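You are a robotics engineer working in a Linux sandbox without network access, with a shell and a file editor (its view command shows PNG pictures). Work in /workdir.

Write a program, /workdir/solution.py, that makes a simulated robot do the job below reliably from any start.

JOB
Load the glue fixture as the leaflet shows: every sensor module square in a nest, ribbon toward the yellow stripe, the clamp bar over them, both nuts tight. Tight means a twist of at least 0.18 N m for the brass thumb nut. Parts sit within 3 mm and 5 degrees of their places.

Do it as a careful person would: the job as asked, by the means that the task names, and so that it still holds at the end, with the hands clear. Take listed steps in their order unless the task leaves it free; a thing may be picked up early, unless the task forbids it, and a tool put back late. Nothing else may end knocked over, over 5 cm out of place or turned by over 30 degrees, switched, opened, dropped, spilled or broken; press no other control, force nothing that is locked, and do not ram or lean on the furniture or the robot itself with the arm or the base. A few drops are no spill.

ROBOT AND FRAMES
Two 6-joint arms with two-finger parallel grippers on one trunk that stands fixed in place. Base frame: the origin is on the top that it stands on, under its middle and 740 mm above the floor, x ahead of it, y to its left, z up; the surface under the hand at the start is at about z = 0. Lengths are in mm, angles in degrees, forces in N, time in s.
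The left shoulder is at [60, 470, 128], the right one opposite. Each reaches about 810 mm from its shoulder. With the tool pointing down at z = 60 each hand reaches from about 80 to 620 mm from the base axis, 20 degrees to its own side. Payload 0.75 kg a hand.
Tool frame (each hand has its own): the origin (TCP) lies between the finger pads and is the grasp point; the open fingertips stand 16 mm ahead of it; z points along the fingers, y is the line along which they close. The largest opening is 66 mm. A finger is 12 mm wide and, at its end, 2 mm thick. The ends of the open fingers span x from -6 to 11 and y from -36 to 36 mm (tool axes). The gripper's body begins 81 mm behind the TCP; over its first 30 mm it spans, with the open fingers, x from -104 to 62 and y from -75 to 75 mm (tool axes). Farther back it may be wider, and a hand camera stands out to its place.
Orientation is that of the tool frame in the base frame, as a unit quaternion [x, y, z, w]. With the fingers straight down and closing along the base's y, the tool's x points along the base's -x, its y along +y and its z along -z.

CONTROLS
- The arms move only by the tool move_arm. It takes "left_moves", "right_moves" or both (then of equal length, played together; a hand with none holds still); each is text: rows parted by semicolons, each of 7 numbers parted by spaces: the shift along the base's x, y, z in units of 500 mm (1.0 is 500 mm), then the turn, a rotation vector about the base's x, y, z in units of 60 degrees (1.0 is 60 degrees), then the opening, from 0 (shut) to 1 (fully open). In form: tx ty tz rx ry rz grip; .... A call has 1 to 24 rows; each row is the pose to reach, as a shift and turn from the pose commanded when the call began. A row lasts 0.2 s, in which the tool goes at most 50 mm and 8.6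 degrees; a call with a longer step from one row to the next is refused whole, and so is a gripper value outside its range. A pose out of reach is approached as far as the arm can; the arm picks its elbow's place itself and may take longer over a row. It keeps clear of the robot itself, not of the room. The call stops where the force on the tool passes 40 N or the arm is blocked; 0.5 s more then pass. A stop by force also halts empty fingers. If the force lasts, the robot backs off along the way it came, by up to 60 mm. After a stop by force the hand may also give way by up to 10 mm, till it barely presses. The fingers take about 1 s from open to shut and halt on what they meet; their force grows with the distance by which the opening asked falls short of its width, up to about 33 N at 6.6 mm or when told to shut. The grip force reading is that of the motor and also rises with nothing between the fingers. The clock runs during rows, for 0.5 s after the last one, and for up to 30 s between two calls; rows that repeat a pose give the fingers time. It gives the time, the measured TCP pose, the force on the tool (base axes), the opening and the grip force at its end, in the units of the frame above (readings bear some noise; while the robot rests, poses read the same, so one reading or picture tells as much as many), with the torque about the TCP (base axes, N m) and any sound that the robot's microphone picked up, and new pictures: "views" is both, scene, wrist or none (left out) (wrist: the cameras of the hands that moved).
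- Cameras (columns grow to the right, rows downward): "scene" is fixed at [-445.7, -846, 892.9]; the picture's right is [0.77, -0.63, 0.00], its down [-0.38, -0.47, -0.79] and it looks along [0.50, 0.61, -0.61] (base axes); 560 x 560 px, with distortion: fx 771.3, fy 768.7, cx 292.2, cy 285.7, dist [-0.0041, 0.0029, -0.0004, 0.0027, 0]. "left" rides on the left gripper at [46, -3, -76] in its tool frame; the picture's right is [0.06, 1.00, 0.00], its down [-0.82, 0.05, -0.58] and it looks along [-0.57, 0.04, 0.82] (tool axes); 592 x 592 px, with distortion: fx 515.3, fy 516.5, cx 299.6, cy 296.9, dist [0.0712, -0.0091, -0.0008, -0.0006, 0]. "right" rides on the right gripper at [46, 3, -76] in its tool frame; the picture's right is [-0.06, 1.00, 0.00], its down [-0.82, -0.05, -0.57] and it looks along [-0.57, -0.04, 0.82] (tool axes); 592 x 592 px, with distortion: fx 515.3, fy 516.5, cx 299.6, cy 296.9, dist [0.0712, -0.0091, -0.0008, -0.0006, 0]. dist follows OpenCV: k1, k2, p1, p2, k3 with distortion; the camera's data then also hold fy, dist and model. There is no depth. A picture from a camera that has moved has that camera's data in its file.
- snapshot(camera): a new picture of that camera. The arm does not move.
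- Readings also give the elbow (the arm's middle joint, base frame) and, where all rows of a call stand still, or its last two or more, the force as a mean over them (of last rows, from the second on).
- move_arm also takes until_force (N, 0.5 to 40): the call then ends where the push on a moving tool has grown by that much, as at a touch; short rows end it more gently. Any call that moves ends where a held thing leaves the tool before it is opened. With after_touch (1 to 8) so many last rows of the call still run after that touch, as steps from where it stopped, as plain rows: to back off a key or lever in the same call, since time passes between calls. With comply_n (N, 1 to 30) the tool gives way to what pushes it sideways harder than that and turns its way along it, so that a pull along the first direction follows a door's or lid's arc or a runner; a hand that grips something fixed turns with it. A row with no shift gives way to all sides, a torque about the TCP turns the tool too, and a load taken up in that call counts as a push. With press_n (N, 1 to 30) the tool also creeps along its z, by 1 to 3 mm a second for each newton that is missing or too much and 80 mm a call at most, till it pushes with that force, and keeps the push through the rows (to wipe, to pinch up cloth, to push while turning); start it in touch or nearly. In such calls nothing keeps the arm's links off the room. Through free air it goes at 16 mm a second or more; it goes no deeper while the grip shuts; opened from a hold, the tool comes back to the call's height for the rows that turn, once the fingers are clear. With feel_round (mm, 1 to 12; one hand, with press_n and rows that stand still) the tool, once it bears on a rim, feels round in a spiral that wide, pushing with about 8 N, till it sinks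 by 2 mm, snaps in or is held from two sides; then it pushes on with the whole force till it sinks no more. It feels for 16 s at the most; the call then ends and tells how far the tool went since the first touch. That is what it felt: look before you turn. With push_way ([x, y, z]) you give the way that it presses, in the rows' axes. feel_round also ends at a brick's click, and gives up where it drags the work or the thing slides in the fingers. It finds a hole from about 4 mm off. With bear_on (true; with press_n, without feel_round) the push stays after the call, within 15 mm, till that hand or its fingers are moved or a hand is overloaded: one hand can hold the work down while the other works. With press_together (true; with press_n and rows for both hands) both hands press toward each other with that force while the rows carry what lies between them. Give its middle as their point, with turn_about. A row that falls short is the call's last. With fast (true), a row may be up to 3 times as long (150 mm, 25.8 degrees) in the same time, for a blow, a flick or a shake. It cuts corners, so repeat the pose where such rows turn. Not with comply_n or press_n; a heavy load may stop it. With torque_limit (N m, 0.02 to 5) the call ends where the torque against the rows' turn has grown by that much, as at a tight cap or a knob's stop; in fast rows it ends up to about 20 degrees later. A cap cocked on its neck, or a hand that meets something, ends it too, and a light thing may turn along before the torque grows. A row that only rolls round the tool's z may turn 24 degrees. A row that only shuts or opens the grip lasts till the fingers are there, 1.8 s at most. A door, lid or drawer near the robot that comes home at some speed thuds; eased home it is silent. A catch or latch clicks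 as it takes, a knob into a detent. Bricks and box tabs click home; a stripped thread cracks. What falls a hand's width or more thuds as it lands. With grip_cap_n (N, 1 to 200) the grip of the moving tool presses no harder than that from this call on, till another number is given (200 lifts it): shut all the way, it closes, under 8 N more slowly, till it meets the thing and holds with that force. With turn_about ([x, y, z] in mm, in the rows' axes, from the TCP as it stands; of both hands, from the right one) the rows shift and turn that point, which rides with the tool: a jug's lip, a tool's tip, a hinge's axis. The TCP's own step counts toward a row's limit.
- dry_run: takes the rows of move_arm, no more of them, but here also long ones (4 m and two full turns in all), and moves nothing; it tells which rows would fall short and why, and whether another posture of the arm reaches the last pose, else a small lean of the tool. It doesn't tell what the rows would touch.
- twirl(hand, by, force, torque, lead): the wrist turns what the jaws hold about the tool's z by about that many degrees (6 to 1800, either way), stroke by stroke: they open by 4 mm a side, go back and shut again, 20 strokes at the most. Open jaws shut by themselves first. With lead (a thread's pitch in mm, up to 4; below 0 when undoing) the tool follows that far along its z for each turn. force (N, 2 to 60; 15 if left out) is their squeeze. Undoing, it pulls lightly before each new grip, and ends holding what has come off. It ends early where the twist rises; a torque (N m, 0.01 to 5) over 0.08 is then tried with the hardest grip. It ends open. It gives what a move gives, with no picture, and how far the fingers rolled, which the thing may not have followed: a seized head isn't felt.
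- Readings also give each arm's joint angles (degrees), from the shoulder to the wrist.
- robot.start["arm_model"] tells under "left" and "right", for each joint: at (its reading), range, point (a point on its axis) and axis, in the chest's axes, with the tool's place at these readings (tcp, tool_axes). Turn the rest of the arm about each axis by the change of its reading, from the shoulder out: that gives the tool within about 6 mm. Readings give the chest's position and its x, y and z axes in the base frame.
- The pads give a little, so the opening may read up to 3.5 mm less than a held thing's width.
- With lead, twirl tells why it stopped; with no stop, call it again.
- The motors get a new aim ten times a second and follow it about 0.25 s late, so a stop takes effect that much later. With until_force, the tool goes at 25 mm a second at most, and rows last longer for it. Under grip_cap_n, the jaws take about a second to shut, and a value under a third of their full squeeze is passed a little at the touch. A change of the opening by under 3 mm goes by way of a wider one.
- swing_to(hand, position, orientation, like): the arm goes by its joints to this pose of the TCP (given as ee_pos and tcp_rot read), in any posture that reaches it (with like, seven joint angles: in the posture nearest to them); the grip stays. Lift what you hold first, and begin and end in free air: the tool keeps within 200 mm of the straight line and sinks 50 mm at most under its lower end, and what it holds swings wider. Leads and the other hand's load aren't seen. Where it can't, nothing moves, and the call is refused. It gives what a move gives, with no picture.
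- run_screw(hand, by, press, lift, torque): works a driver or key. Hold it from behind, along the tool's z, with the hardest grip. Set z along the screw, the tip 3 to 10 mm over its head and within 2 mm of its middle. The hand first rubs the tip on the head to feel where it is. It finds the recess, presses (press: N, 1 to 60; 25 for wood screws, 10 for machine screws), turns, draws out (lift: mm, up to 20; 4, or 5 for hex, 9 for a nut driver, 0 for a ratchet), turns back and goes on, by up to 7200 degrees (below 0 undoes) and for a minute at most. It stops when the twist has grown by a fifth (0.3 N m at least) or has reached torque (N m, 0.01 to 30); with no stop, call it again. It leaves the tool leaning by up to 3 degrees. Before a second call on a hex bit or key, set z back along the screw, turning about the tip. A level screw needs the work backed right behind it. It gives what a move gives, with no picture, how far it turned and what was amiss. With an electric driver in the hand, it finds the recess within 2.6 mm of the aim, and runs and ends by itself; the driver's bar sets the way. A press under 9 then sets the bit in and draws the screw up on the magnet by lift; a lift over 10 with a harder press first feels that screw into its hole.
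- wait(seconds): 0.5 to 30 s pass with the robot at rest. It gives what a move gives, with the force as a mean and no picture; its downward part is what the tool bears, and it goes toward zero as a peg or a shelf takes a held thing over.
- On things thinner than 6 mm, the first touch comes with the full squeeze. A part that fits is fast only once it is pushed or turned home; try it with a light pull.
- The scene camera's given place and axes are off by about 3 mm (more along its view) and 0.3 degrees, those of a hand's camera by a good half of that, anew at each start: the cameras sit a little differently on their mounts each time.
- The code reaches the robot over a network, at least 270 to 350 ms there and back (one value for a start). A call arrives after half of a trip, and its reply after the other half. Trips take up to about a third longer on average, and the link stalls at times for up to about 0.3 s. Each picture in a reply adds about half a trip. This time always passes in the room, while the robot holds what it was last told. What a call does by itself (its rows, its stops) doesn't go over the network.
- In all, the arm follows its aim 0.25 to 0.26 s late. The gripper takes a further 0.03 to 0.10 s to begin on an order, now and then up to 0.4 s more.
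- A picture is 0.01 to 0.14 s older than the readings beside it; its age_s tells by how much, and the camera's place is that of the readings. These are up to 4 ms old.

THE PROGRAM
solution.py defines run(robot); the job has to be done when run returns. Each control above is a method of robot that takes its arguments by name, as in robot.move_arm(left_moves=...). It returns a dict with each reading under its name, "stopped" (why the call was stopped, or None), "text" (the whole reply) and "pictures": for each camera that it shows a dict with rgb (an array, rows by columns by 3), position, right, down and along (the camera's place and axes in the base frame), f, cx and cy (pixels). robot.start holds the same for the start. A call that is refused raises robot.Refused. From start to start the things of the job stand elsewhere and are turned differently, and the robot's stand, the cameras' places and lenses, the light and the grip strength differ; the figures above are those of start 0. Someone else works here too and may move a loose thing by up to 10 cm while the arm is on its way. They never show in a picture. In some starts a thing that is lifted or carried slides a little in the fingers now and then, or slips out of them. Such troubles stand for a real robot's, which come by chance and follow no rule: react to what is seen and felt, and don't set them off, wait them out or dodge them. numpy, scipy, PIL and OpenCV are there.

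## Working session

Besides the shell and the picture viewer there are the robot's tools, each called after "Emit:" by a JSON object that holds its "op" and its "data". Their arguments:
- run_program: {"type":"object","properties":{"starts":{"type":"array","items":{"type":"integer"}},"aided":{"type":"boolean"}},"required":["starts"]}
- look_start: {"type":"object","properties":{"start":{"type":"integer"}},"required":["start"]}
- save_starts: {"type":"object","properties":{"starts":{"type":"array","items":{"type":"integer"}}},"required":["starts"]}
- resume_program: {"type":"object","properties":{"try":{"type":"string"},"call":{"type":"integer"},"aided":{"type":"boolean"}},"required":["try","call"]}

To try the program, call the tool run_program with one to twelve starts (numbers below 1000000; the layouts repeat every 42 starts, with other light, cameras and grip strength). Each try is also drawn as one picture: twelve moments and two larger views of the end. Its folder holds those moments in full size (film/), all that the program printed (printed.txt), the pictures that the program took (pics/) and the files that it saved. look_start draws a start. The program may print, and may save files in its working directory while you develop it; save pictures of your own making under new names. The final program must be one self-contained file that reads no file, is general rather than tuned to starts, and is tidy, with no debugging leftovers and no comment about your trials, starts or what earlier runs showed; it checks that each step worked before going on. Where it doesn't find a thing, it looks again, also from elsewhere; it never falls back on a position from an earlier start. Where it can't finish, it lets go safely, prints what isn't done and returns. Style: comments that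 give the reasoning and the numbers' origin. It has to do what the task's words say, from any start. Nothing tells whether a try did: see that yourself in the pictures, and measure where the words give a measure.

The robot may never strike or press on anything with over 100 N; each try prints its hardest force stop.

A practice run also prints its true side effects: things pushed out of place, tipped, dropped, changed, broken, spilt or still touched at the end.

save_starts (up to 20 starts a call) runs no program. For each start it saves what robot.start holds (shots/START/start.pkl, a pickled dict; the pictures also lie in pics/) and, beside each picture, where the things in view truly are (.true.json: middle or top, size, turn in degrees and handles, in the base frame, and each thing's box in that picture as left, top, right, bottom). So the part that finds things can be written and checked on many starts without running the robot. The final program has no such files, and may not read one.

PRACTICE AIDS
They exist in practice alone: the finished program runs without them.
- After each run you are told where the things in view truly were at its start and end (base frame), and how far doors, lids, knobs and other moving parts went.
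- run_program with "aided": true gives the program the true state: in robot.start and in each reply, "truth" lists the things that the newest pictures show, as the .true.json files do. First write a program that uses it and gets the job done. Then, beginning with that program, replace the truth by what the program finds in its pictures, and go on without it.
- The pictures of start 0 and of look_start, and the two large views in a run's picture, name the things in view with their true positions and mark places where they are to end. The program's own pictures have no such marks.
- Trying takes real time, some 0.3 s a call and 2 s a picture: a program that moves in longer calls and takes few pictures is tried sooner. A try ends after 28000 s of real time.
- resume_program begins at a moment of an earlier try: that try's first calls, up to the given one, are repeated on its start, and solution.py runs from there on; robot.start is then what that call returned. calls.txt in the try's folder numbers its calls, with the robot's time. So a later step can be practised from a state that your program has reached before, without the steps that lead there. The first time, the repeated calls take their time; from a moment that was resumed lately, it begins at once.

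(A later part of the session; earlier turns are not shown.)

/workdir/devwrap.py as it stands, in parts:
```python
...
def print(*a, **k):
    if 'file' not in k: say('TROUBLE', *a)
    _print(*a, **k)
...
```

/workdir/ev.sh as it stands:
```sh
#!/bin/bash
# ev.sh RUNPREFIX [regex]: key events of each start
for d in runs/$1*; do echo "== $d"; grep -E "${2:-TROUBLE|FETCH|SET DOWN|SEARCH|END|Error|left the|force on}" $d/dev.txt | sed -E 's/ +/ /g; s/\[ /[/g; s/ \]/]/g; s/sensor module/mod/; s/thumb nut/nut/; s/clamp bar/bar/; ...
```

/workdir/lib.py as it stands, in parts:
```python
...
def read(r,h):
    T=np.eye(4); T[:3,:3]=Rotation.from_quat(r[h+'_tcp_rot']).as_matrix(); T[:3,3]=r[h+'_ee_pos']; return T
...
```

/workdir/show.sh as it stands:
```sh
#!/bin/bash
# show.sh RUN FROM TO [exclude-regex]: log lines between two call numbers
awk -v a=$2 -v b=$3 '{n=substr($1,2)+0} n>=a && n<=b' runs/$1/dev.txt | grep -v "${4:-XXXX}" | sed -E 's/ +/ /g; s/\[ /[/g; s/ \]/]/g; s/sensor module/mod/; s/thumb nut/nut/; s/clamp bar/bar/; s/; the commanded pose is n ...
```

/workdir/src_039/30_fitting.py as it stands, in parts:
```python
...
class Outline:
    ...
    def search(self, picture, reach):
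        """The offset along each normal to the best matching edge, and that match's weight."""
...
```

Emit:
{"op": "run_program", "data": {"starts": [37,41,79,83,25,33,81,66], "aided": true}}

```text
start 37: the program ran to its end; ended at 1205 s after 628 calls; force stops 0; side effects: none; picture: runs/040_start37/film.png
truly, at the start (base frame, mm): sensor module middle [69.0, 299.0, 14.0], turned 39.0 degrees; sensor module middle [385.0, 236.0, 14.0], turned 62.0 degrees; sensor module middle [152.0, 45.0, 14.0], turned -126.0 degrees; sensor module middle [262.0, -76.0, 33.0], turned -81.0 degrees; clamp bar middle [370.0, -262.0, 4.0], turned 88.0 degrees; brass thumb nut middle [244.0, -376.0, 8.0], turned 86.0 degrees; brass thumb nut middle [200.0, -211.0, 8.0], turned 155.0 degrees; leaflet middle [536.0, -17.0, 133.0], turned -91.0 degrees; blue carrier tray middle [145.0, 144.0, 4.0], turned -122.0 degrees
truly, at the end (base frame, mm): sensor module middle [260.0, 24.0, 30.0], turned 0.0 degrees; sensor module middle [260.0, -25.0, 30.0], turned 1.0 degrees; sensor module middle [259.0, -76.0, 30.0], turned 0.0 degrees; sensor module middle [261.0, -124.0, 30.0], turned 0.0 degrees; clamp bar middle [261.0, -49.0, 32.0], turned -90.0 degrees; brass thumb nut middle [260.0, -168.0, 43.0], turned 146.0 degrees; brass thumb nut middle [260.0, 68.0, 43.0], turned 95.0 degrees
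Trying anew: the sensor module is not where it was
Trying anew: there is no room to grip the sensor module that way
Trying anew: the right arm was stopped (stopped in row 1 (right hand): the held thing left the tool; the commanded pose is now the measured one)

start 41: the program ran to its end; ended at 538 s after 252 calls; force stops 0; side effects: none; picture: runs/040_start41/film.png
truly, at the start (base frame, mm): sensor module middle [361.0, 104.0, 14.0], turned 53.0 degrees; sensor module middle [433.0, 261.0, 14.0], turned 29.0 degrees; sensor module middle [34.0, 241.0, 14.0], turned 26.0 degrees; sensor module middle [260.0, 25.0, 33.0], turned -83.0 degrees; clamp bar middle [382.0, -299.0, 4.0], turned 59.0 degrees; brass thumb nut middle [418.0, 23.0, 8.0], turned -102.0 degrees; brass thumb nut middle [185.0, -30.0, 8.0], turned 69.0 degrees; leaflet middle [576.0, 88.0, 133.0], turned -91.0 degrees; blue carrier tray middle [260.0, 335.0, 4.0], turned -90.0 degrees
truly, at the end (base frame, mm): sensor module middle [259.0, 24.0, 30.0], turned 0.0 degrees; sensor module middle [260.0, 125.0, 30.0], turned 0.0 degrees; sensor module middle [261.0, 76.0, 30.0], turned 0.0 degrees; sensor module middle [261.0, -25.0, 30.0], turned 0.0 degrees; clamp bar middle [312.0, -9.0, 37.0], turned -46.0 degrees; brass thumb nut middle [418.0, 23.0, 8.0], turned -102.0 degrees; brass thumb nut middle [185.0, -30.0, 8.0], turned 69.0 degrees; blue carrier tray middle [260.0, 335.0, 4.0], turned -90.0 degrees
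Trying anew: the right arm was stopped (stopped in row 10 (right hand): the held thing left the tool; the commanded pose is now the measured one)
Trying anew: no hand can get at the clamp bar
Trying anew: the clamp bar lies otherwise than it seemed
Trying anew: no hand can get at the clamp bar
Trying anew: no hand can get at the clamp bar
Trying anew: no hand can get at the clamp bar
Trying anew: no hand can get at the clamp bar
Trying anew: no hand can get at the clamp bar
Trying anew: no hand can get at the clamp bar
Trying anew: no hand can get at the clamp bar
Trying anew: no hand can get at the clamp bar
Trying anew: no hand can get at the clamp bar
Trying anew: no hand can get at the clamp bar
Trying anew: no hand can get at the clamp bar
Trying anew: no hand can get at the clamp bar
Trying anew: no hand can get at the clamp bar
Trying anew: no hand can get at the clamp bar
Trying anew: no hand can get at the clamp bar
Trying anew: no hand can get at the clamp bar
Trying anew: no hand can get at the clamp bar
Trying anew: no hand can get at the clamp bar
Not in place: clamp bar, thumb nut

start 79: the program ran to its end; ended at 1262 s after 649 calls; force stops 0; side effects: none; picture: runs/040_start79/film.png
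truly, at the start (base frame, mm): sensor module middle [69.0, 299.0, 14.0], turned 39.0 degrees; sensor module middle [385.0, 236.0, 14.0], turned 62.0 degrees; sensor module middle [152.0, 45.0, 14.0], turned -126.0 degrees; sensor module middle [262.0, -76.0, 33.0], turned -81.0 degrees; clamp bar middle [370.0, -262.0, 4.0], turned 88.0 degrees; brass thumb nut middle [244.0, -376.0, 8.0], turned 86.0 degrees; brass thumb nut middle [200.0, -211.0, 8.0], turned 155.0 degrees; leaflet middle [536.0, -17.0, 133.0], turned -91.0 degrees; blue carrier tray middle [145.0, 144.0, 4.0], turned -122.0 degrees
truly, at the end (base frame, mm): sensor module middle [260.0, 25.0, 30.0], turned 0.0 degrees; sensor module middle [260.0, -26.0, 30.0], turned 0.0 degrees; sensor module middle [260.0, -76.0, 30.0], turned 0.0 degrees; sensor module middle [260.0, -125.0, 30.0], turned 0.0 degrees; clamp bar middle [261.0, -50.0, 32.0], turned -90.0 degrees; brass thumb nut middle [260.0, -168.0, 43.0], turned 142.0 degrees; brass thumb nut middle [260.0, 68.0, 43.0], turned 98.0 degrees
Trying anew: there is no room to grip the sensor module that way

start 83: the program ran to its end; ended at 1096 s after 514 calls; force stops 0; side effects: none; picture: runs/040_start83/film.png
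truly, at the start (base frame, mm): sensor module middle [361.0, 104.0, 14.0], turned 53.0 degrees; sensor module middle [433.0, 261.0, 14.0], turned 29.0 degrees; sensor module middle [34.0, 241.0, 14.0], turned 26.0 degrees; sensor module middle [260.0, 25.0, 33.0], turned -83.0 degrees; clamp bar middle [382.0, -299.0, 4.0], turned 59.0 degrees; brass thumb nut middle [418.0, 23.0, 8.0], turned -102.0 degrees; brass thumb nut middle [185.0, -30.0, 8.0], turned 69.0 degrees; leaflet middle [576.0, 88.0, 133.0], turned -91.0 degrees; blue carrier tray middle [260.0, 335.0, 4.0], turned -90.0 degrees
truly, at the end (base frame, mm): sensor module middle [260.0, 26.0, 30.0], turned 0.0 degrees; sensor module middle [260.0, 125.0, 30.0], turned 0.0 degrees; sensor module middle [261.0, 74.0, 30.0], turned 0.0 degrees; sensor module middle [261.0, -24.0, 30.0], turned 0.0 degrees; clamp bar middle [259.0, 49.0, 32.0], turned -90.0 degrees; brass thumb nut middle [260.0, 168.0, 43.0], turned -37.0 degrees; brass thumb nut middle [260.0, -68.0, 43.0], turned 136.0 degrees; blue carrier tray middle [260.0, 335.0, 4.0], turned -90.0 degrees

start 25: the program ran to its end; ended at 1166 s after 560 calls; force stops 0; side effects: none; picture: runs/040_start25/film.png
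truly, at the start (base frame, mm): sensor module middle [366.0, 347.0, 14.0], turned -150.0 degrees; sensor module middle [319.0, 130.0, 14.0], turned -14.0 degrees; sensor module middle [321.0, 1.0, 14.0], turned 46.0 degrees; sensor module middle [212.0, -126.0, 33.0], turned -81.0 degrees; clamp bar middle [323.0, -257.0, 4.0], turned -87.0 degrees; brass thumb nut middle [448.0, -449.0, 8.0], turned -76.0 degrees; brass thumb nut middle [23.0, -287.0, 8.0], turned 14.0 degrees; blue carrier tray middle [210.0, 185.0, 4.0], turned -90.0 degrees; leaflet middle [498.0, -170.0, 133.0], turned -82.0 degrees
truly, at the end (base frame, mm): sensor module middle [210.0, -25.0, 30.0], turned 0.0 degrees; sensor module middle [210.0, -75.0, 30.0], turned 0.0 degrees; sensor module middle [211.0, -125.0, 30.0], turned 0.0 degrees; sensor module middle [211.0, -174.0, 30.0], turned 0.0 degrees; clamp bar middle [209.0, -101.0, 32.0], turned -90.0 degrees; brass thumb nut middle [210.0, 18.0, 43.0], turned -69.0 degrees; leaflet middle [498.0, -170.0, 133.0], turned -82.0 degrees; blue carrier tray middle [210.0, 185.0, 4.0], turned -90.0 degrees
Trying anew: the right arm was stopped (stopped in row 10 (right hand): the held thing left the tool; the commanded pose is now the measured one)

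start 33: the program ran to its end; ended at 1238 s after 556 calls; force stops 0; side effects: none; picture: runs/040_start33/film.png
truly, at the start (base frame, mm): sensor module middle [108.0, 96.0, 14.0], turned -160.0 degrees; sensor module middle [319.0, -65.0, 14.0], turned 79.0 degrees; sensor module middle [198.0, 126.0, 14.0], turned 79.0 degrees; sensor module middle [212.0, -126.0, 33.0], turned -81.0 degrees; clamp bar middle [424.0, -409.0, 4.0], turned -174.0 degrees; brass thumb nut middle [114.0, -182.0, 8.0], turned 62.0 degrees; brass thumb nut middle [336.0, -145.0, 8.0], turned -121.0 degrees; leaflet middle [505.0, -56.0, 133.0], turned -94.0 degrees; blue carrier tray middle [277.0, 193.0, 4.0], turned -104.0 degrees
truly, at the end (base frame, mm): sensor module middle [210.0, -75.0, 30.0], turned 0.0 degrees; sensor module middle [211.0, -124.0, 30.0], turned 0.0 degrees; sensor module middle [210.0, -26.0, 30.0], turned 0.0 degrees; sensor module middle [210.0, -175.0, 30.0], turned 0.0 degrees; clamp bar middle [209.0, -101.0, 32.0], turned -90.0 degrees; brass thumb nut middle [210.0, -218.0, 43.0], turned 132.0 degrees; brass thumb nut middle [210.0, 18.0, 43.0], turned -6.0 degrees; blue carrier tray middle [277.0, 193.0, 4.0], turned -104.0 degrees
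Trying anew: the sensor module has slipped in the fingers
Trying anew: the right arm was stopped (stopped in row 10 (right hand): the held thing left the tool; the commanded pose is now the measured one)

start 81: the program ran to its end; ended at 1120 s after 543 calls; force stops 0; side effects: none; picture: runs/040_start81/film.png
truly, at the start (base frame, mm): sensor module middle [126.0, 160.0, 14.0], turned -54.0 degrees; sensor module middle [382.0, 57.0, 14.0], turned 163.0 degrees; sensor module middle [117.0, 346.0, 14.0], turned -51.0 degrees; sensor module middle [260.0, -69.0, 33.0], turned -76.0 degrees; clamp bar middle [282.0, -485.0, 4.0], turned 147.0 degrees; brass thumb nut middle [71.0, -178.0, 8.0], turned 160.0 degrees; brass thumb nut middle [129.0, -152.0, 8.0], turned 124.0 degrees; leaflet middle [572.0, -28.0, 133.0], turned -75.0 degrees; blue carrier tray middle [260.0, 235.0, 4.0], turned -90.0 degrees
truly, at the end (base frame, mm): sensor module middle [260.0, -25.0, 30.0], turned 0.0 degrees; sensor module middle [260.0, -75.0, 30.0], turned 1.0 degrees; sensor module middle [260.0, 26.0, 30.0], turned 0.0 degrees; sensor module middle [260.0, -125.0, 30.0], turned 0.0 degrees; clamp bar middle [260.0, -50.0, 32.0], turned -90.0 degrees; brass thumb nut middle [260.0, -168.0, 43.0], turned -128.0 degrees; brass thumb nut middle [260.0, 68.0, 43.0], turned 125.0 degrees; blue carrier tray middle [260.0, 235.0, 4.0], turned -90.0 degrees
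Trying anew: the fingers did not shut on the thumb nut as they should

start 66: the program ran to its end; ended at 1251 s after 637 calls; force stops 1, the hardest at 40 N; side effects: none; picture: runs/040_start66/film.png
truly, at the start (base frame, mm): sensor module middle [313.0, 281.0, 14.0], turned 123.0 degrees; sensor module middle [127.0, 358.0, 14.0], turned -34.0 degrees; sensor module middle [257.0, 102.0, 14.0], turned 95.0 degrees; sensor module middle [162.0, -76.0, 33.0], turned -81.0 degrees; clamp bar middle [201.0, -351.0, 4.0], turned -100.0 degrees; brass thumb nut middle [-26.0, -299.0, 8.0], turned 88.0 degrees; brass thumb nut middle [264.0, -86.0, 8.0], turned 115.0 degrees; leaflet middle [444.0, 4.0, 133.0], turned -88.0 degrees; blue carrier tray middle [160.0, 235.0, 4.0], turned -90.0 degrees
truly, at the end (base frame, mm): sensor module middle [160.0, -25.0, 30.0], turned 0.0 degrees; sensor module middle [160.0, 26.0, 30.0], turned 0.0 degrees; sensor module middle [160.0, -75.0, 30.0], turned 0.0 degrees; sensor module middle [161.0, -124.0, 30.0], turned 0.0 degrees; clamp bar middle [160.0, -51.0, 32.0], turned -90.0 degrees; brass thumb nut middle [160.0, -168.0, 43.0], turned 145.0 degrees; brass thumb nut middle [160.0, 68.0, 43.0], turned -174.0 degrees; blue carrier tray middle [160.0, 235.0, 4.0], turned -90.0 degrees
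Trying anew: there is no room to grip the sensor module that way
Trying anew: the right arm was stopped (stopped in row 9 (right hand): the force on the tool passed its limit at 40 N (the readings are from after the stop); the commanded pose is now the measured one)
```

```bash
cd /workdir; N=40 W=150 ./ev.sh 040_start41; ./show.sh 040_start41 205 232 | cut -c1-190 | head -70
```

```text
== runs/040_start41
[203 436s] move_arm stopped: stopped in row 10 (right hand): the held thing left the tool
[203 436s] TROUBLE the right arm was stopped (stopped in row 10 (right hand): the held thing left the tool)
[205 438s] SEARCH [array([307.5, -5.9, 112.4])]
[210 464s] FETCH bar [310.6 -12.8 34.2 -14.8 54.2 44.]
[213 478s] TROUBLE no hand can get at the bar
[213 478s] FETCH bar [320.1 -30.8 41.2 -13.7 54.2 45.8]
[215 484s] TROUBLE the bar lies otherwise than it seemed
[215 484s] FETCH bar [318.1 -13.6 20.9 -13.6 52.9 44.8]
[217 487s] TROUBLE no hand can get at the bar
[217 487s] FETCH bar [310.9 -13. 35. -14.2 54.3 44.5]
[219 490s] TROUBLE no hand can get at the bar
[219 490s] FETCH bar [304.7 -15. 43.8 -13.7 55.2 46.2]
[221 493s] TROUBLE no hand can get at the bar
[221 493s] FETCH bar [302.7 -16.4 46.4 -13.9 56.8 47.]
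[223 496s] TROUBLE no hand can get at the bar
[223 496s] FETCH bar [302.8 -16.2 46.7 -13.5 56.1 47.1]
[225 498s] TROUBLE no hand can get at the bar
[225 498s] FETCH bar [302.5 -16.9 48. -13. 55.8 47.9]
[227 501s] TROUBLE no hand can get at the bar
[227 501s] FETCH bar [302.9 -16.2 45.7 -14.2 56.9 46.7]
[229 504s] TROUBLE no hand can get at the bar
[229 504s] FETCH bar [301.9 -18.1 48.9 -12.9 57.2 48.9]
[231 506s] TROUBLE no hand can get at the bar
[231 506s] FETCH bar [302.7 -16.5 46.2 -14.1 57.1 47.]
[233 509s] TROUBLE no hand can get at the bar
[233 509s] FETCH bar [302.3 -15.9 45.5 -15. 57.7 45.8]
[235 512s] TROUBLE no hand can get at the bar
[235 512s] FETCH bar [302.3 -16.1 45.8 -14.6 57.6 46.5]
[237 514s] TROUBLE no hand can get at the bar
[237 514s] FETCH bar [302.2 -16.5 46.3 -14.4 57.7 46.8]
[239 517s] TROUBLE no hand can get at the bar
[239 517s] FETCH bar [302.1 -16.4 46.4 -14.5 57.6 46.6]
[241 520s] TROUBLE no hand can get at the bar
[241 520s] FETCH bar [301.8 -16.4 46.7 -14.5 57.6 46.6]
[243 522s] TROUBLE no hand can get at the bar
[243 522s] FETCH bar [302.7 -15.7 45. -15. 57.6 45.8]
[245 525s] TROUBLE no hand can get at the bar
[245 525s] FETCH bar [302.7 -15.8 44.9 -15.1 57.7 45.8]
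[247 528s] TROUBLE no hand can get at the bar
[247 528s] FETCH bar [303. -15.7 44.3 -15. 57.7 45.7]
[205 438s] opening 12 -> 11.9
[205 438s] SEARCH [array([307.5, -5.9, 112.4])]
[207 444s] fixture 0.86/707 [0.8 0.1 -0.9 -0. -0.2 0.1]
[210 464s] fixture 0.72/476 [-0. 3.5 1.5 0.3 -0.5 -0.1]
[210 464s] fixture 0.72/476 [-5. 3.4 1.5 0.3 -0.5 -0.1]
[210 464s] bar 0.74/399 moved [0.9 -8.4 21.8 6.8 54.2 2.5] at [49.2 -60.7 34.1 -15. 54.2 44.3] true [52. -59. 33.] yaw 44 tilt 54
[210 464s] bar 0.74/399 moved [-0. 100. 0. 0. 0. 0.] at [49.2 -60.7 34.2 -15. 54.2 44.3] true [52. -59. 33.] yaw 44 tilt 54
[210 464s] bar 0.74/399 moved [-0. -0. 0. 0. 0. -0.] at [49.2 -60.7 34.2 -15. 54.2 44.3] true [52. -59. 33.] yaw 44 tilt 54
[210 464s] bar 0.74/398 moved [0. 0. 0. -0. -0. -0.] at [49.2 -60.7 34.2 -15. 54.2 44.3] true [52. -59. 33.] yaw 44 tilt 54
[210 464s] FETCH bar [310.6 -12.8 34.2 -14.8 54.2 44.]
[213 478s] fixture 0.88/601 [-0.4 -2.6 -1.8 -0.3 -0.3 0.1]
[213 478s] bar 0.50/54 moved [0.7 0.2 -0.7 0.1 1.7 2.4] at [48.8 -60.8 33.2 -14.5 56.2 46.3] true [52. -59. 33.] yaw 44 tilt 54
[213 478s] bar 0.51/55 moved [0.3 0.4 0. 0. -0.1 0.7] at [48.6 -60.4 33.1 -14.1 56.3 46.9] true [52. -59. 33.] yaw 44 tilt 54
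[213 478s] bar 0.37/157 moved [-8.2 -0.2 44.4 12.1 49.8 -3.7] at [47. -65.5 44.3 -12.3 51.4 46.7] true [52. -59. 33.] yaw 44 tilt 54
[213 478s] bar 0.64/322 moved [-8.4 74.1 -0.7 1.3 4.4 15.2] at [61.9 -88.3 46.2 -6.1 58.5 60.] true [52. -59. 33.] yaw 44 tilt 54
[213 478s] bar 0.52/55 moved [-0.7 -0.2 0.1 -0.1 -0.1 -1.6] at [62. -88.8 46.7 -7. 58.1 58.5] true [52. -59. 33.] yaw 44 tilt 54
[213 478s] bar 0.70/242 moved [10.1 6.1 -0.1 -0.9 -1.2 -14.] at [58.7 -78.8 41.2 -13.8 54.2 46.1] true [52. -59. 33.] yaw 44 tilt 54
[213 478s] TROUBLE Trying anew: no hand can get at the bar
[213 478s] FETCH bar [320.1 -30.8 41.2 -13.7 54.2 45.8]
[215 484s] fixture 0.91/601 [0.8 0.7 0.5 0.1 -0.4 0.1]
[215 484s] bar 0.60/252 moved [32.8 3. -6.8 0.9 -2.7 1.1] at [62.9 -63.6 11.5 -11.4 52.3 46.9] true [52. -59. 33.] yaw 44 tilt 54
[215 484s] bar 0.62/291 moved [-8.3 7.5 2.8 -0.8 1.4 -2.3] at [56.5 -61.6 20.9 -13.7 52.8 45.] true [52. -59. 33.] yaw 44 tilt 54
[215 484s] TROUBLE Trying anew: the bar lies otherwise than it seemed
[215 484s] FETCH bar [318.1 -13.6 20.9 -13.6 52.9 44.8]
[217 487s] fixture 0.90/656 [0.1 0.2 -0. -0. -0.2 -0.]
[217 487s] bar 0.73/391 moved [-13.3 7.4 4.2 -0. 1.5 -0.2] at [49.2 -61. 34.9 -14.4 54.2 44.7] true [52. -59. 33.] yaw 44 tilt 54
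[217 487s] bar 0.73/390 moved [-0.1 0. 0. 0. 0. 0.] at [49.2 -61.1 35. -14.4 54.2 44.8] true [52. -59. 33.] yaw 44 tilt 54
[217 487s] TROUBLE Trying anew: no hand can get at the bar
[217 487s] FETCH bar [310.9 -13. 35. -14.2 54.3 44.5]
[219 490s] fixture 0.89/602 [-0.3 -1. -0.9 -0.1 0. -0.1]
[219 490s] bar 0.66/134 moved [-10. 4.1 0.2 -0.1 0.6 1.6] at [43. -63.1 43.6 -14. 55.1 46.3] true [52. -59. 33.] yaw 44 tilt 54
[219 490s] bar 0.67/136 moved [-0.2 -0.1 -0. 0. 0. 0.2] at [43. -63.2 43.8 -13.9 55.2 46.5] true [52. -59. 33.] yaw 44 tilt 54
[219 490s] TROUBLE Trying anew: no hand can get at the bar
[219 490s] FETCH bar [304.7 -15. 43.8 -13.7 55.2 46.2]
[221 493s] fixture 0.89/656 [-0.3 -0.1 0. 0. -0. -0.]
[221 493s] bar 0.63/137 moved [-4.4 0.9 -0.6 0. 1.9 1.6] at [40.6 -65.2 47.1 -13.9 57.3 47.8] true [52. -59. 33.] yaw 44 tilt 54
[221 493s] bar 0.66/135 moved [1. -0.1 0.1 -0. -0.4 -0.6] at [41. -64.7 46.4 -14. 56.8 47.3] true [52. -59. 33.] yaw 44 tilt 54
[221 493s] TROUBLE Trying anew: no hand can get at the bar
[221 493s] FETCH bar [302.7 -16.4 46.4 -13.9 56.8 47.]
[223 496s] fixture 0.88/675 [-0.2 0.4 0.2 0. 0. 0.1]
[223 496s] bar 0.64/134 moved [-0.4 0.1 0.2 -0. -0.5 0.3] at [41. -64.7 46.8 -13.7 56.4 47.6] true [52. -59. 33.] yaw 44 tilt 54
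[223 496s] bar 0.64/134 moved [0.3 0.1 0.1 -0. -0.3 -0.3] at [41.1 -64.5 46.7 -13.7 56.1 47.4] true [52. -59. 33.] yaw 44 tilt 54
[223 496s] TROUBLE Trying anew: no hand can get at the bar
[223 496s] FETCH bar [302.8 -16.2 46.7 -13.5 56.1 47.1]
[225 498s] fixture 0.88/682 [0.6 -0.3 0.3 -0. 0. 0.]
[225 498s] bar 0.63/132 moved [-1.9 0. 0.1 -0. -0.2 1.] at [40.6 -65.3 48.3 -13.1 56. 48.3] true [52. -59. 33.] yaw 44 tilt 54
[225 498s] bar 0.64/135 moved [0.4 -0.1 0.1 -0. -0.2 -0.1] at [40.8 -65.2 48. -13.1 55.8 48.2] true [52. -59. 33.] yaw 44 tilt 54
[225 498s] TROUBLE Trying anew: no hand can get at the bar
[225 498s] FETCH bar [302.5 -16.9 48. -13. 55.8 47.9]
[227 501s] fixture 0.89/662 [-0.2 0.1 -0.4 -0. 0.1 -0.]
[227 501s] bar 0.66/141 moved [1. -0.2 -0.7 0.1 1.8 -0.5] at [40.7 -65.1 46.7 -14.1 57.5 47.7] true [52. -59. 33.] yaw 44 tilt 54
[227 501s] bar 0.65/133 moved [1.2 0. 0.1 -0. -0.4 -0.8] at [41.1 -64.4 45.7 -14.3 56.9 46.9] true [52. -59. 33.] yaw 44 tilt 54
[227 501s] TROUBLE Trying anew: no hand can get at the bar
[227 501s] FETCH bar [302.9 -16.2 45.7 -14.2 56.9 46.7]
[229 504s] fixture 0.89/666 [0. -0.1 -0.1 -0. 0.1 -0.1]
[229 504s] bar 0.64/135 moved [-4.1 -0.1 0.2 0.1 -0.6 2.6] at [40.2 -66.3 49.2 -12.8 56.9 49.3] true [52. -59. 33.] yaw 44 tilt 54
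[229 504s] bar 0.64/137 moved [0.3 -0. -0.2 -0. 0.4 -0.2] at [40.2 -66.3 48.9 -13. 57.2 49.1] true [52. -59. 33.] yaw 44 tilt 54
[229 504s] TROUBLE Trying anew: no hand can get at the bar
[229 504s] FETCH bar [301.9 -18.1 48.9 -12.9 57.2 48.9]
[231 506s] fixture 0.90/690 [-0. 0.1 0.2 0. -0. 0.1]
[231 506s] bar 0.62/133 moved [1.2 -0.1 -0. -0.1 0.2 -0.7] at [40.5 -65.7 47.9 -13.5 57.2 48.5] true [52. -59. 33.] yaw 44 tilt 54
[231 506s] bar 0.64/136 moved [2. 0.1 -0.1 -0. 0.1 -1.4] at [40.9 -64.7 46.2 -14.2 57.1 47.3] true [52. -59. 33.] yaw 44 tilt 54
[231 506s] TROUBLE Trying anew: no hand can get at the bar
[231 506s] FETCH bar [302.7 -16.5 46.2 -14.1 57.1 47.]
```

View /workdir/runs/040_start41/film.png

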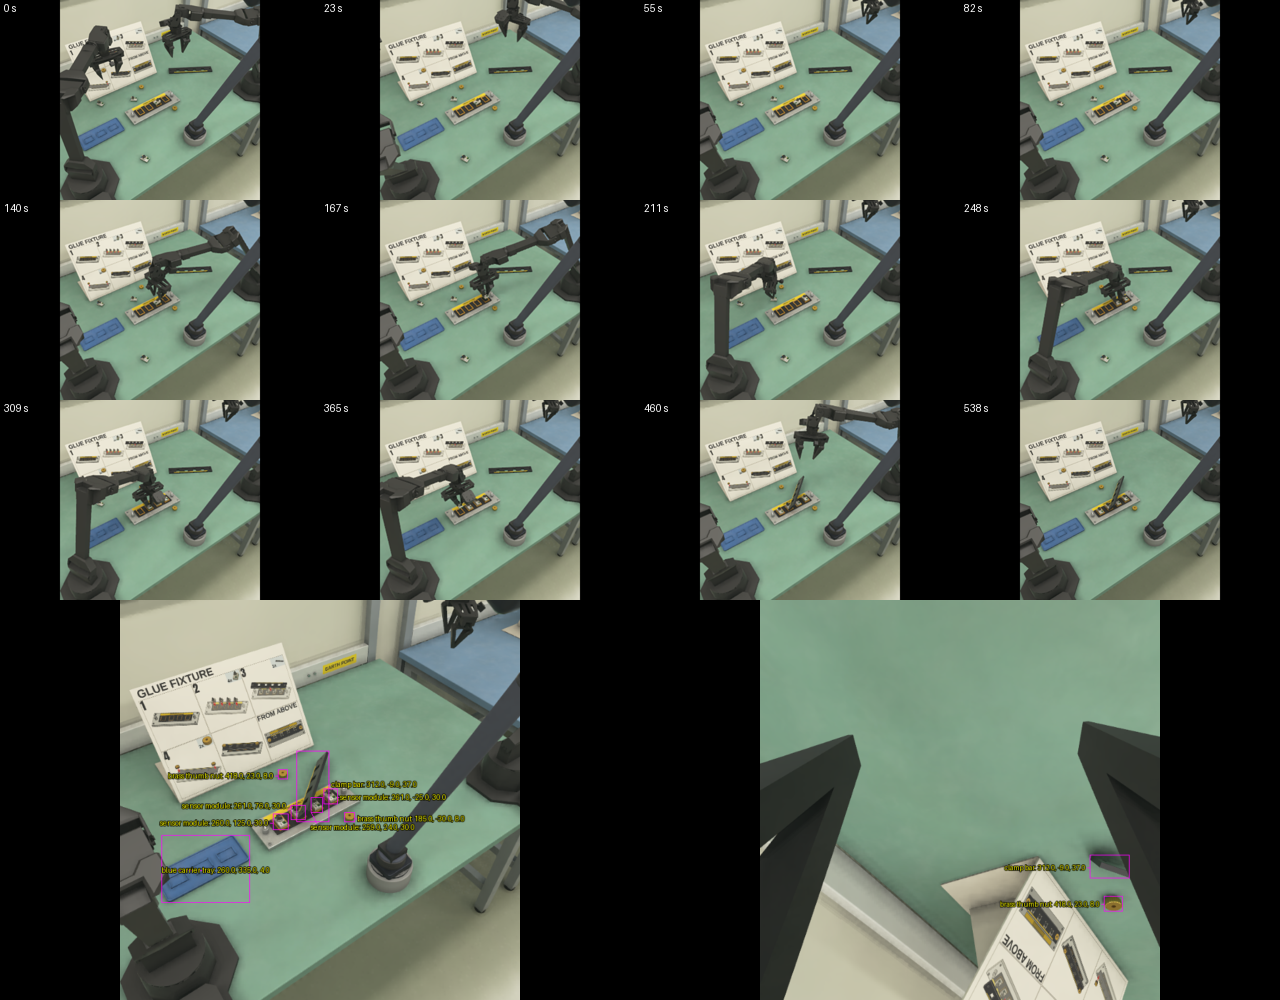

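```bash
cd /workdir && cat > t51.py <<'E'
import glob,re,os
for f in sorted(glob.glob('runs/0[2-4]*/dev.txt')):
    L=open(f).read().split('\n'); last=None; inj=False
    for i,l in enumerate(L):
        if 'PICK' in l or 'FETCH' in l: last=l
        if 'SEARCH [array' in l and last and ' bar' in last:
            prev=[x for x in L[max(0,i-6):i] if 'TROUBLE' in x]
            if not prev or not('left the tool' in prev[-1] or 'slipped' in prev[-1] or 'does not sit' in prev[-1]): continue
            t=[re.search(r'true .*',x) for x in L[i:i+40] if re.search(r'\] +(clamp )?bar',x)]
            t=[x.group(0) for x in t if x]
            print(f.split('/')[1], l[:70], '|', t[:1], '| END' , [x[-150:] for x in L if 'END' in x][-1:][0].count('True') if any('END' in x for x in L) else '')
E
python t51.py; cat dropper.py inject.py plan.py
```

```text
021_start36 [212 450s] SEARCH [array([237.1,  63.9,  73.5])] | ['true [-36. -81.  31.] yaw -60 tilt 34'] | END 4
022_start10 [212 503s] SEARCH [array([ 332.3, -181.3,   65.6])] | ['true [  69. -150.    6.] yaw -1 tilt 16'] | END 4
034_start20 [226 470s] SEARCH [array([ 355.3, -283.5,   65. ])] | ['true [ 150. -247.    0.] yaw 33 tilt 0'] | END 7
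034_start24 [343 638s] SEARCH [array([146.5, -40.8,  54.6])] | ['true [-21.  -4.  31.] yaw 17 tilt 26'] | END 4
035_start33 [192 427s] SEARCH [array([ 424.1, -403.1,  100.8])] | ['true [ 213. -309.    0.] yaw -84 tilt 0'] | END 7
040_start41 [205 438s] SEARCH [array([307.5,  -5.9, 112.4])] | ['true [ 52. -59.  33.] yaw 44 tilt 54'] | END 4
import random
_rows, _send = Arm.rows, Arm.send
def rows(s, moves):
    k = DEV.pop('open_from', None)
    if k is None: return _rows(s, moves)
    g = np.where(np.arange(len(moves)) >= k, s.width + 6, 0) / FULL_OPENING
    r = np.c_[np.array(moves) / np.repeat((500, 60), 3), g]
    return {s.name + "_moves": ";".join(" ".join(f"{v:.5f}" for v in row) for row in r)}
def send(s, commands, **o):
    if DEV.get('drop_in') is not None and s.load and len(commands) > 4:
        DEV['drop_in'] -= len(commands)
        if DEV['drop_in'] < 0:
            k = int(np.clip(DEV['drop_in'] + len(commands) - 1, 0, len(commands) - 2)); DEV['drop_in'] = None
            DEV['open_from'] = k
            _send(s, commands[:k + 4], **o)
            s.hold(); s.lead, s.push = np.zeros((2, 6))
            say('DROP', s.load.kind.name, 'at', apply(inv(DEV['job'].scene.fixture.T), tips_of(s.tool)))
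            raise Trouble('dropped on purpose')
    return _send(s, commands, **o)
Arm.rows, Arm.send = rows, send
def travel_and_drop(job, arm, T, lo=0.35):
    job.park(job.arms[1 - job.arms.index(arm)]); job.rise(arm)
    path = job.planner.route(arm, T); P = [forward(arm.side, q) for q in [arm.joints] + path]
    n = sum(rows_between(a, b) for a, b in zip(P, P[1:])) + 2
    DEV['drop_in'] = int(n * random.uniform(lo, 0.95))
    arm.follow(path, pace=1.0 if n > 6 else 0.5)
    DEV['drop_in'] = 0; arm.move(moved(arm.tool, z=3), pace=SLOW/3)
    DEV['drop_in'] = None

# drop loads during real carries
_travel = Worker.travel
def travel(s, arm, T):
    plan = DEV.setdefault('plan', dict(PLAN))
    if arm.load and plan.get(arm.load.kind.name, 0) > 0 and not DEV.get('aside'):
        plan[arm.load.kind.name] -= 1
        return travel_and_drop(s, arm, s.aloft(arm, T), LO)
    return _travel(s, arm, T)
Worker.travel = travel
wrap_method(Worker, 'put_aside', lambda *a: DEV.update(aside=0), lambda *a: DEV.update(aside=1))
wrap_method(Job, 'step', None, lambda *a: DEV.update(aside=0))
_survey0 = Job.survey
def survey(s):
    random.seed(str(s.robot.start['left_ee_pos']) + SEED); _survey0(s)
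Job.survey = survey
PLAN = {'thumb nut': 4}; LO = 0.15; SEED = 'b'
_undone = Job.undone
Job.undone = lambda s: [k for k in _undone(s) if k is NUT]
def tighten(s, arm, slot, tool):
    nut = s.start_thread(arm); nut.T = s.scene.fixture.T @ moved(slot, z=5); nut.placed = True; s.travel(arm, tool)
Job.tighten = tighten
```

```bash
cd /workdir && for s in 37 79 83 25 33 81 66; do N=30 W=150 ./ev.sh 040_start$s; done 2>&1 | grep -v "stopped:" | cut -c1-170
```

```text
== runs/040_start37
[130 304s] TROUBLE the mod is not where it was
[130 304s] SEARCH [array([389.1, 228.2, -1.])]
[187 377s] TROUBLE there is no room to grip the mod that way
[405 800s] TROUBLE the right arm was stopped (stopped in row 1 (right hand): the held thing left the tool)
[628 1205s] END [('ule', True), ('ule', True), ('ule', True), ('ule', True), ('bar', True), ('nut', True), ('nut', True)] real 1497 s cpu 92
== runs/040_start79
[176 369s] TROUBLE there is no room to grip the mod that way
[649 1262s] END [('ule', True), ('ule', True), ('ule', True), ('ule', True), ('bar', True), ('nut', True), ('nut', True)] real 1580 s cpu 89
== runs/040_start83
[514 1096s] END [('ule', True), ('ule', True), ('ule', True), ('ule', True), ('bar', True), ('nut', True), ('nut', True)] real 1374 s cpu 83
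== runs/040_start25
[316 605s] TROUBLE the right arm was stopped (stopped in row 10 (right hand): the held thing left the tool)
[319 609s] SEARCH [array([187.9, 20.9, 43.8])]
[560 1166s] END [('ule', True), ('ule', True), ('ule', True), ('ule', True), ('bar', True), ('nut', True), ('nut', True)] real 1416 s cpu 86
== runs/040_start33
[122 302s] TROUBLE the mod has slipped in the fingers
[123 302s] SET DOWN [90. -40. 0. -0. -0. -149.7]
[301 653s] TROUBLE the right arm was stopped (stopped in row 10 (right hand): the held thing left the tool)
[304 658s] SEARCH [array([184.3, 20.7, 43.5])]
[556 1238s] END [('ule', True), ('ule', True), ('ule', True), ('ule', True), ('bar', True), ('nut', True), ('nut', True)] real 1529 s cpu 91
== runs/040_start81
[361 722s] TROUBLE the fingers did not shut on the nut as they should
[543 1119s] END [('ule', True), ('ule', True), ('ule', True), ('ule', True), ('bar', True), ('nut', True), ('nut', True)] real 1410 s cpu 86
== runs/040_start66
[146 336s] TROUBLE there is no room to grip the mod that way
[149 336s] FETCH mod [132.6 363. -2. 0. 0. -35.5]
[200 371s] SET DOWN [290. 360. 0. 0. 0. -0.6]
[372 692s] TROUBLE the right arm was stopped (stopped in row 9 (right hand): the force on the tool passed its limit at 40 N (the readings are from aft
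[637 1250s] END [('ule', True), ('ule', True), ('ule', True), ('ule', True), ('bar', True), ('nut', True), ('nut', True)] real 1526 s cpu 91
```

```bash
cd /workdir && ./show.sh 040_start25 300 335 "fixture" | cut -c1-220 | head -50; echo; ./show.sh 040_start33 292 310 "fixture" | cut -c1-220 | head -30
```

```text
[301 576s] nut 1.08/126 moved [-0.1 -0.1 0.1 -0.3 0. 0.] at [-2.8 118.7 56.3 -0.4 0. -60.] true [-3. 118. 55.5] yaw -46 tilt 2
[301 576s] off_slot [3.1 20.3] rel [-2.1 -2.3 20.3 -0.3 -0.3 -0.1] tips [-3.2 0.1 2.4]
[302 579s] slow [-2.1 0.2 0. 0.1 -0.2 -0.1]
[303 581s] slow [-0.1 0.1 2. -0.1 0. -0.1]
[304 583s] slow [2.3 0.7 2.1 0.5 -0.1 0.]
[305 585s] slow [-0. -0.1 -1.6 -0.5 0.1 -0.]
[306 587s] slow [-0.3 -0.6 -1.5 -0.2 0.1 0.1]
[307 588s] slow [-0. -0.1 -1.2 -0.1 0. -0.]
[307 588s] nudge from [2. -0.1 -1.5 -0.4 0.2 0.1]
[310 593s] settled [0.4 -0.1 -2.5 -0.4 0.6 -0.]
[311 594s] nut 1.10/126 moved [0. 0.1 -0. 0.2 -0.1 0.] at [-0. 118.3 49.3 0.8 -0.5 -60.] true [0. 118. 48.5] yaw -46 tilt 2
[311 594s] off_slot [0.3 13.3] rel [-0.3 0.1 13.3 1. -0.2 -0.] tips [-3.3 0.1 2.4]
[312 598s] pushed [-1. -0.5 -3.9 -0.2 0.3 -0.1]
[313 598s] nut 1.09/126 moved [-0. -0. 0. -0. 0. 0.] at [1. 119. 45.9 1.2 -0.7 -59.9] true [1. 118. 45.5] yaw -46 tilt 2
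[313 598s] off_slot [1.4 9.8] rel [-0.3 1.4 9.8 1.4 -0.2 0.] tips [-3.3 0.1 2.4]
[314 601s] pushed [-0.1 -0.1 -3.8 -0.2 0.1 -0.2]
[315 602s] nut 1.16/126 moved [-0.3 -0.2 -0.1 -1.3 1. 0.] at [-0.2 118.6 42.9 0.3 0.8 -59.8] true [0. 118. 41.5] yaw -45 tilt 0
[315 602s] off_slot [0.8 6.7] rel [-0.8 -0. 6.7 -0.1 0.8 0.1] tips [-3. 0.2 2.5]
[315 602s] SCREW [0.1 118.4 45.3]
[316 605s] move_arm stopped: stopped in row 10 (right hand): the held thing left the tool
[316 605s] TROUBLE Trying anew: the right arm was stopped (stopped in row 10 (right hand): the held thing left the tool)
[318 607s] opening 12 -> 12.1
[319 609s] SEARCH [array([187.9, 20.9, 43.8])]
[322 619s] nut 0.96/50 moved [-0.3 0.8 4.7 -1.6 -0.6 0.] at [0.9 117. 40.7 -1.6 -0.6 -0.2] true [0. 118. 41.5] yaw -111 tilt 0
[322 619s] nut 0.92/48 moved [-0.3 0.7 2. -0. -1.6 -0.] at [0.6 117.8 42.7 -1.6 -2.3 -0.2] true [0. 118. 41.5] yaw -111 tilt 0
[327 629s] slow [-0.4 -0.5 1.9 -0.3 -0.1 -0.1]
[328 631s] slow [-0.3 0.3 -2. 0.5 0.2 -0.1]
[329 633s] slow [0.4 -0.6 0.5 -0.2 -0. 0.]
[329 633s] nudge from [0.1 -0.3 0.2 0.3 0.1 -0.1]
[331 636s] settled [0.1 -0.3 0.2 0.2 0.1 0.1]
[332 638s] opening 0 -> 24.3
[332 638s] SCREW [0.6 116.9 44.1]
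[333 640s] pushed [0. 0.1 -2.9 0.1 0.2 -0.1]
[334 646s] roll 141 0.12 False twist 159.3 M -0.06 tips [0. 117.8 43.2] tilt 0.3 w 24.2 lag [-0.2 0.8 -0.3] F [-3.4, 6.9, 5.4]

[292 636s] nut 1.17/125 moved [-0.1 -0.1 0.1 -0.4 0.4 0.] at [-0.5 117.6 48.2 -0.8 -0.3 150.2] true [0. 117. 47.5] yaw 21 tilt 1
[292 636s] off_slot [0.7 11.9] rel [0.2 0.7 11.9 -0.4 0.5 0.1] tips [2.3 -1.3 3.1]
[293 638s] slow [-0.2 -0.5 -0.4 -0.2 0.1 0.]
[293 638s] nudge from [0.5 0. -0.7 -0.3 0.7 -0.1]
[295 641s] settled [0.4 0. -1. -0.2 0.7 0.]
[296 642s] nut 1.16/125 moved [0. -0. -0. -0. -0. -0.] at [-0.2 118.3 47.7 -1. -0.6 150.] true [0. 118. 47.5] yaw 21 tilt 2
[296 642s] off_slot [0.3 11.8] rel [0.3 0. 11.8 -0.6 0.6 0.] tips [2.3 -1.3 3.1]
[297 646s] pushed [0.2 -0.8 -1.9 -0.4 0.1 -0.1]
[298 647s] nut 1.23/125 moved [-0.2 0.1 0.1 0.2 -1.1 0.] at [-0.2 118.8 42.8 0.5 -1.3 150.1] true [0. 118. 41.5] yaw 18 tilt 0
[298 647s] off_slot [0.8 6.8] rel [0.6 -0.5 6.8 -0.8 -0.5 0.1] tips [2.6 -1.4 3.]
[299 649s] pushed [0.2 -0.8 -3.6 -0.4 0.1 -0.1]
[300 650s] nut 1.23/126 moved [-0. 0.1 -0. 0.1 -0. 0.] at [-0.2 118.7 42.7 0.4 -1.1 150.1] true [0. 118. 41.5] yaw 18 tilt 0
[300 650s] off_slot [0.7 6.7] rel [0.6 -0.5 6.7 -0.8 -0.4 0.1] tips [2.6 -1.5 3.]
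[300 650s] SCREW [-0.1 118.2 45.7]
[301 653s] move_arm stopped: stopped in row 10 (right hand): the held thing left the tool
[301 653s] TROUBLE Trying anew: the right arm was stopped (stopped in row 10 (right hand): the held thing left the tool)
[303 655s] opening 12 -> 12.2
[304 658s] SEARCH [array([184.3, 20.7, 43.5])]
[307 668s] nut 1.00/30 moved [-0.5 -0.3 1.4 -0.5 0.1 0.] at [-95.3 -81.7 1.4 -0.5 0.1 -0.3] true [-96. -82. 0.5] yaw 62 tilt 0
[307 668s] nut 1.00/29 moved [0.1 0.7 0.8 -0.4 0.1 0.] at [-95.2 -81. 2.2 -0.9 0.3 -0.3] true [-96. -82. 0.5] yaw 62 tilt 0
[307 668s] nut 0.94/49 moved [-0.9 0. 4.1 -0.8 -0. -0.] at [0.6 117. 40.1 -0.8 -0. -0.3] true [0. 118. 41.5] yaw -57 tilt 0
[307 668s] nut 0.90/47 moved [-0.1 1. 2.5 -0.8 -1.6 -0.] at [0.6 118.1 42.6 -1.6 -1.6 -0.3] true [0. 118. 41.5] yaw -57 tilt 0
```

```bash
cd /workdir && ./show.sh 040_start37 395 415 "fixture" | cut -c1-220 | head -30; echo; ./show.sh 040_start81 345 372 "fixture" | cut -c1-220 | head -40; echo; ./show.sh 040_start66 360 385 "fixture" | cut -c1-220 | head -40
```

```text
[395 781s] settled [-0.9 -1.6 -0.2 -0.2 0.2 0.2]
[396 782s] opening 0 -> 24.7
[397 789s] move_arm stopped: stopped in row 16 (right hand): the torque grew by the amount asked
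[397 789s] roll 319 0.08 True twist -14.8 M 0.09 tips [-0.5 117.3 36.8] tilt 0.4 w 24.7 lag [0. 0. 0.] F [-5.3, -13.2, -0.2]
[399 791s] opening 50 -> 50.2
[399 791s] nudge from [0.1 -0.8 -0.3 -0.2 -0.3 -0.]
[401 795s] settled [0. -1.7 -5.2 -0.7 -0.1 -0.]
[402 796s] opening 0 -> 24.8
[403 797s] roll 3 False twist -12.6 M -0.01 tips [-0.2 119.3 48.5] tilt 0.7 w 24.8 lag [0.3 -0.9 0.9] F [-0.5, 0.7, -0.2]
[404 798s] roll 3 False twist -9.0 M 0.08 tips [-0.2 119.2 49.4] tilt 0.7 w 24.7 lag [0.3 -1. 0.3] F [0.8, 5.3, 0.2]
[405 800s] move_arm stopped: stopped in row 1 (right hand): the held thing left the tool
[405 800s] TROUBLE Trying anew: the right arm was stopped (stopped in row 1 (right hand): the held thing left the tool)
[406 801s] opening 12 -> 12.0
[413 817s] slow [0.3 0.4 1. 0.1 -0.1 0.3]
[414 819s] slow [-0.7 0.6 -0.2 0. -0.1 0.]
[415 821s] slow [0.4 -0.8 -0.2 -0. -0. -0.]
[415 821s] nudge from [-0.3 -0.2 -0.5 0. -0.1 0.]

[346 672s] settled [1. 0.5 3.7 0.3 0.4 -0.2]
[347 673s] opening 0 -> 24.2
[349 683s] roll 319 0.08 False twist 159.7 M -0.03 tips [-0.2 117.6 36.6] tilt 0.9 w 24.2 lag [-0.2 1.4 0.9] F [-4.7, -13.9, -0.2]
[351 686s] opening 50 -> 49.3
[352 690s] roll -319 False twist -158.4 M 0.12 tips [-49.2 130.9 34.6] tilt 0.9 w 47.6 lag [-1.2 2.6 3.1] F [-9.0, 5.2, 1.7]
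[353 696s] slow [41. -14.6 2. -0.5 -0.7 -4.9]
[354 700s] slow [-42.1 13.1 -11.3 -0.5 1.4 3.4]
[355 703s] slow [-23.1 5.9 -6.9 -0.8 0.9 2.4]
[356 706s] slow [-19.6 4.1 -7. -0.6 0.6 1.2]
[357 709s] slow [14. -2.8 6.4 0.8 -0.1 -0.9]
[357 709s] nudge from [14. -2.8 2.4 0.8 -0.1 -0.9]
[360 717s] settled [14.4 -3.2 6.8 2.2 2.4 0.1]
[361 722s] opening 0 -> 37.1
[361 722s] TROUBLE Trying anew: the fingers did not shut on the nut as they should
[362 724s] opening 49 -> 49.8
[371 745s] slow [0.6 1. -0.8 -0. 0.1 -0.1]
[372 747s] slow [0.3 0.6 0.6 0. 0. -0.1]

[360 671s] settled [-0.6 0.4 -0.2 0.5 -0.1 0.]
[361 672s] nut 1.20/127 moved [1.7 -0.1 -0.3 -0.4 -1.2 -0.] at [-1.1 119.1 46.5 1.2 -0.4 119.9] true [-1. 118. 45.5] yaw -133 tilt 0
[361 672s] off_slot [1.6 10.2] rel [1.5 0.5 10.2 0.1 -0.9 -0.1] tips [1.1 0.2 2.4]
[361 672s] nudge from [1. -0.8 0.4 -0.7 -0.6 0.1]
[366 681s] settled [-1.1 -0.6 -0.1 -0.7 -0.3 -0.]
[367 682s] nut 1.20/127 moved [-0.1 0.1 -0.2 0.4 0. 0.] at [0.9 118.8 46.5 0.9 -0.1 120.] true [1. 118. 46.5] yaw -133 tilt 0
[367 682s] off_slot [1.1 10.6] rel [0.2 -1.1 10.6 0.3 -0.7 -0.] tips [1.2 0.1 2.5]
[367 682s] nudge from [-1. -0.6 -0. -0.5 -0.6 0.]
[370 688s] settled [-0.2 0.1 -1. -0.2 -0.8 0.1]
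[371 689s] nut 1.20/127 moved [-0. -0. -0. -0. 0. 0.] at [0.1 118. 47.6 0.9 0.2 119.9] true [1. 117. 46.5] yaw -134 tilt 1
[371 689s] off_slot [0.2 11.4] rel [-0.1 -0.1 11.4 0.6 -0.6 -0.2] tips [1.2 0.1 2.5]
[372 692s] move_arm stopped: stopped in row 9 (right hand): the force on the tool passed its limit at 40 N (the readings are from after the stop)
[372 692s] TROUBLE Trying anew: the right arm was stopped (stopped in row 9 (right hand): the force on the tool passed its limit at 40 N (the readings
[375 696s] opening 36 -> 36.1
[383 715s] slow [0.4 -0.2 0.2 -0.2 0. 0.1]
[384 717s] slow [0.9 0.3 -0.1 -0. -0.1 -0.]
[385 718s] slow [0.2 0.2 0.2 -0. -0. 0.]
[385 718s] nudge from [1.1 0.5 -0.1 -0.1 -0.1 -0.]
```

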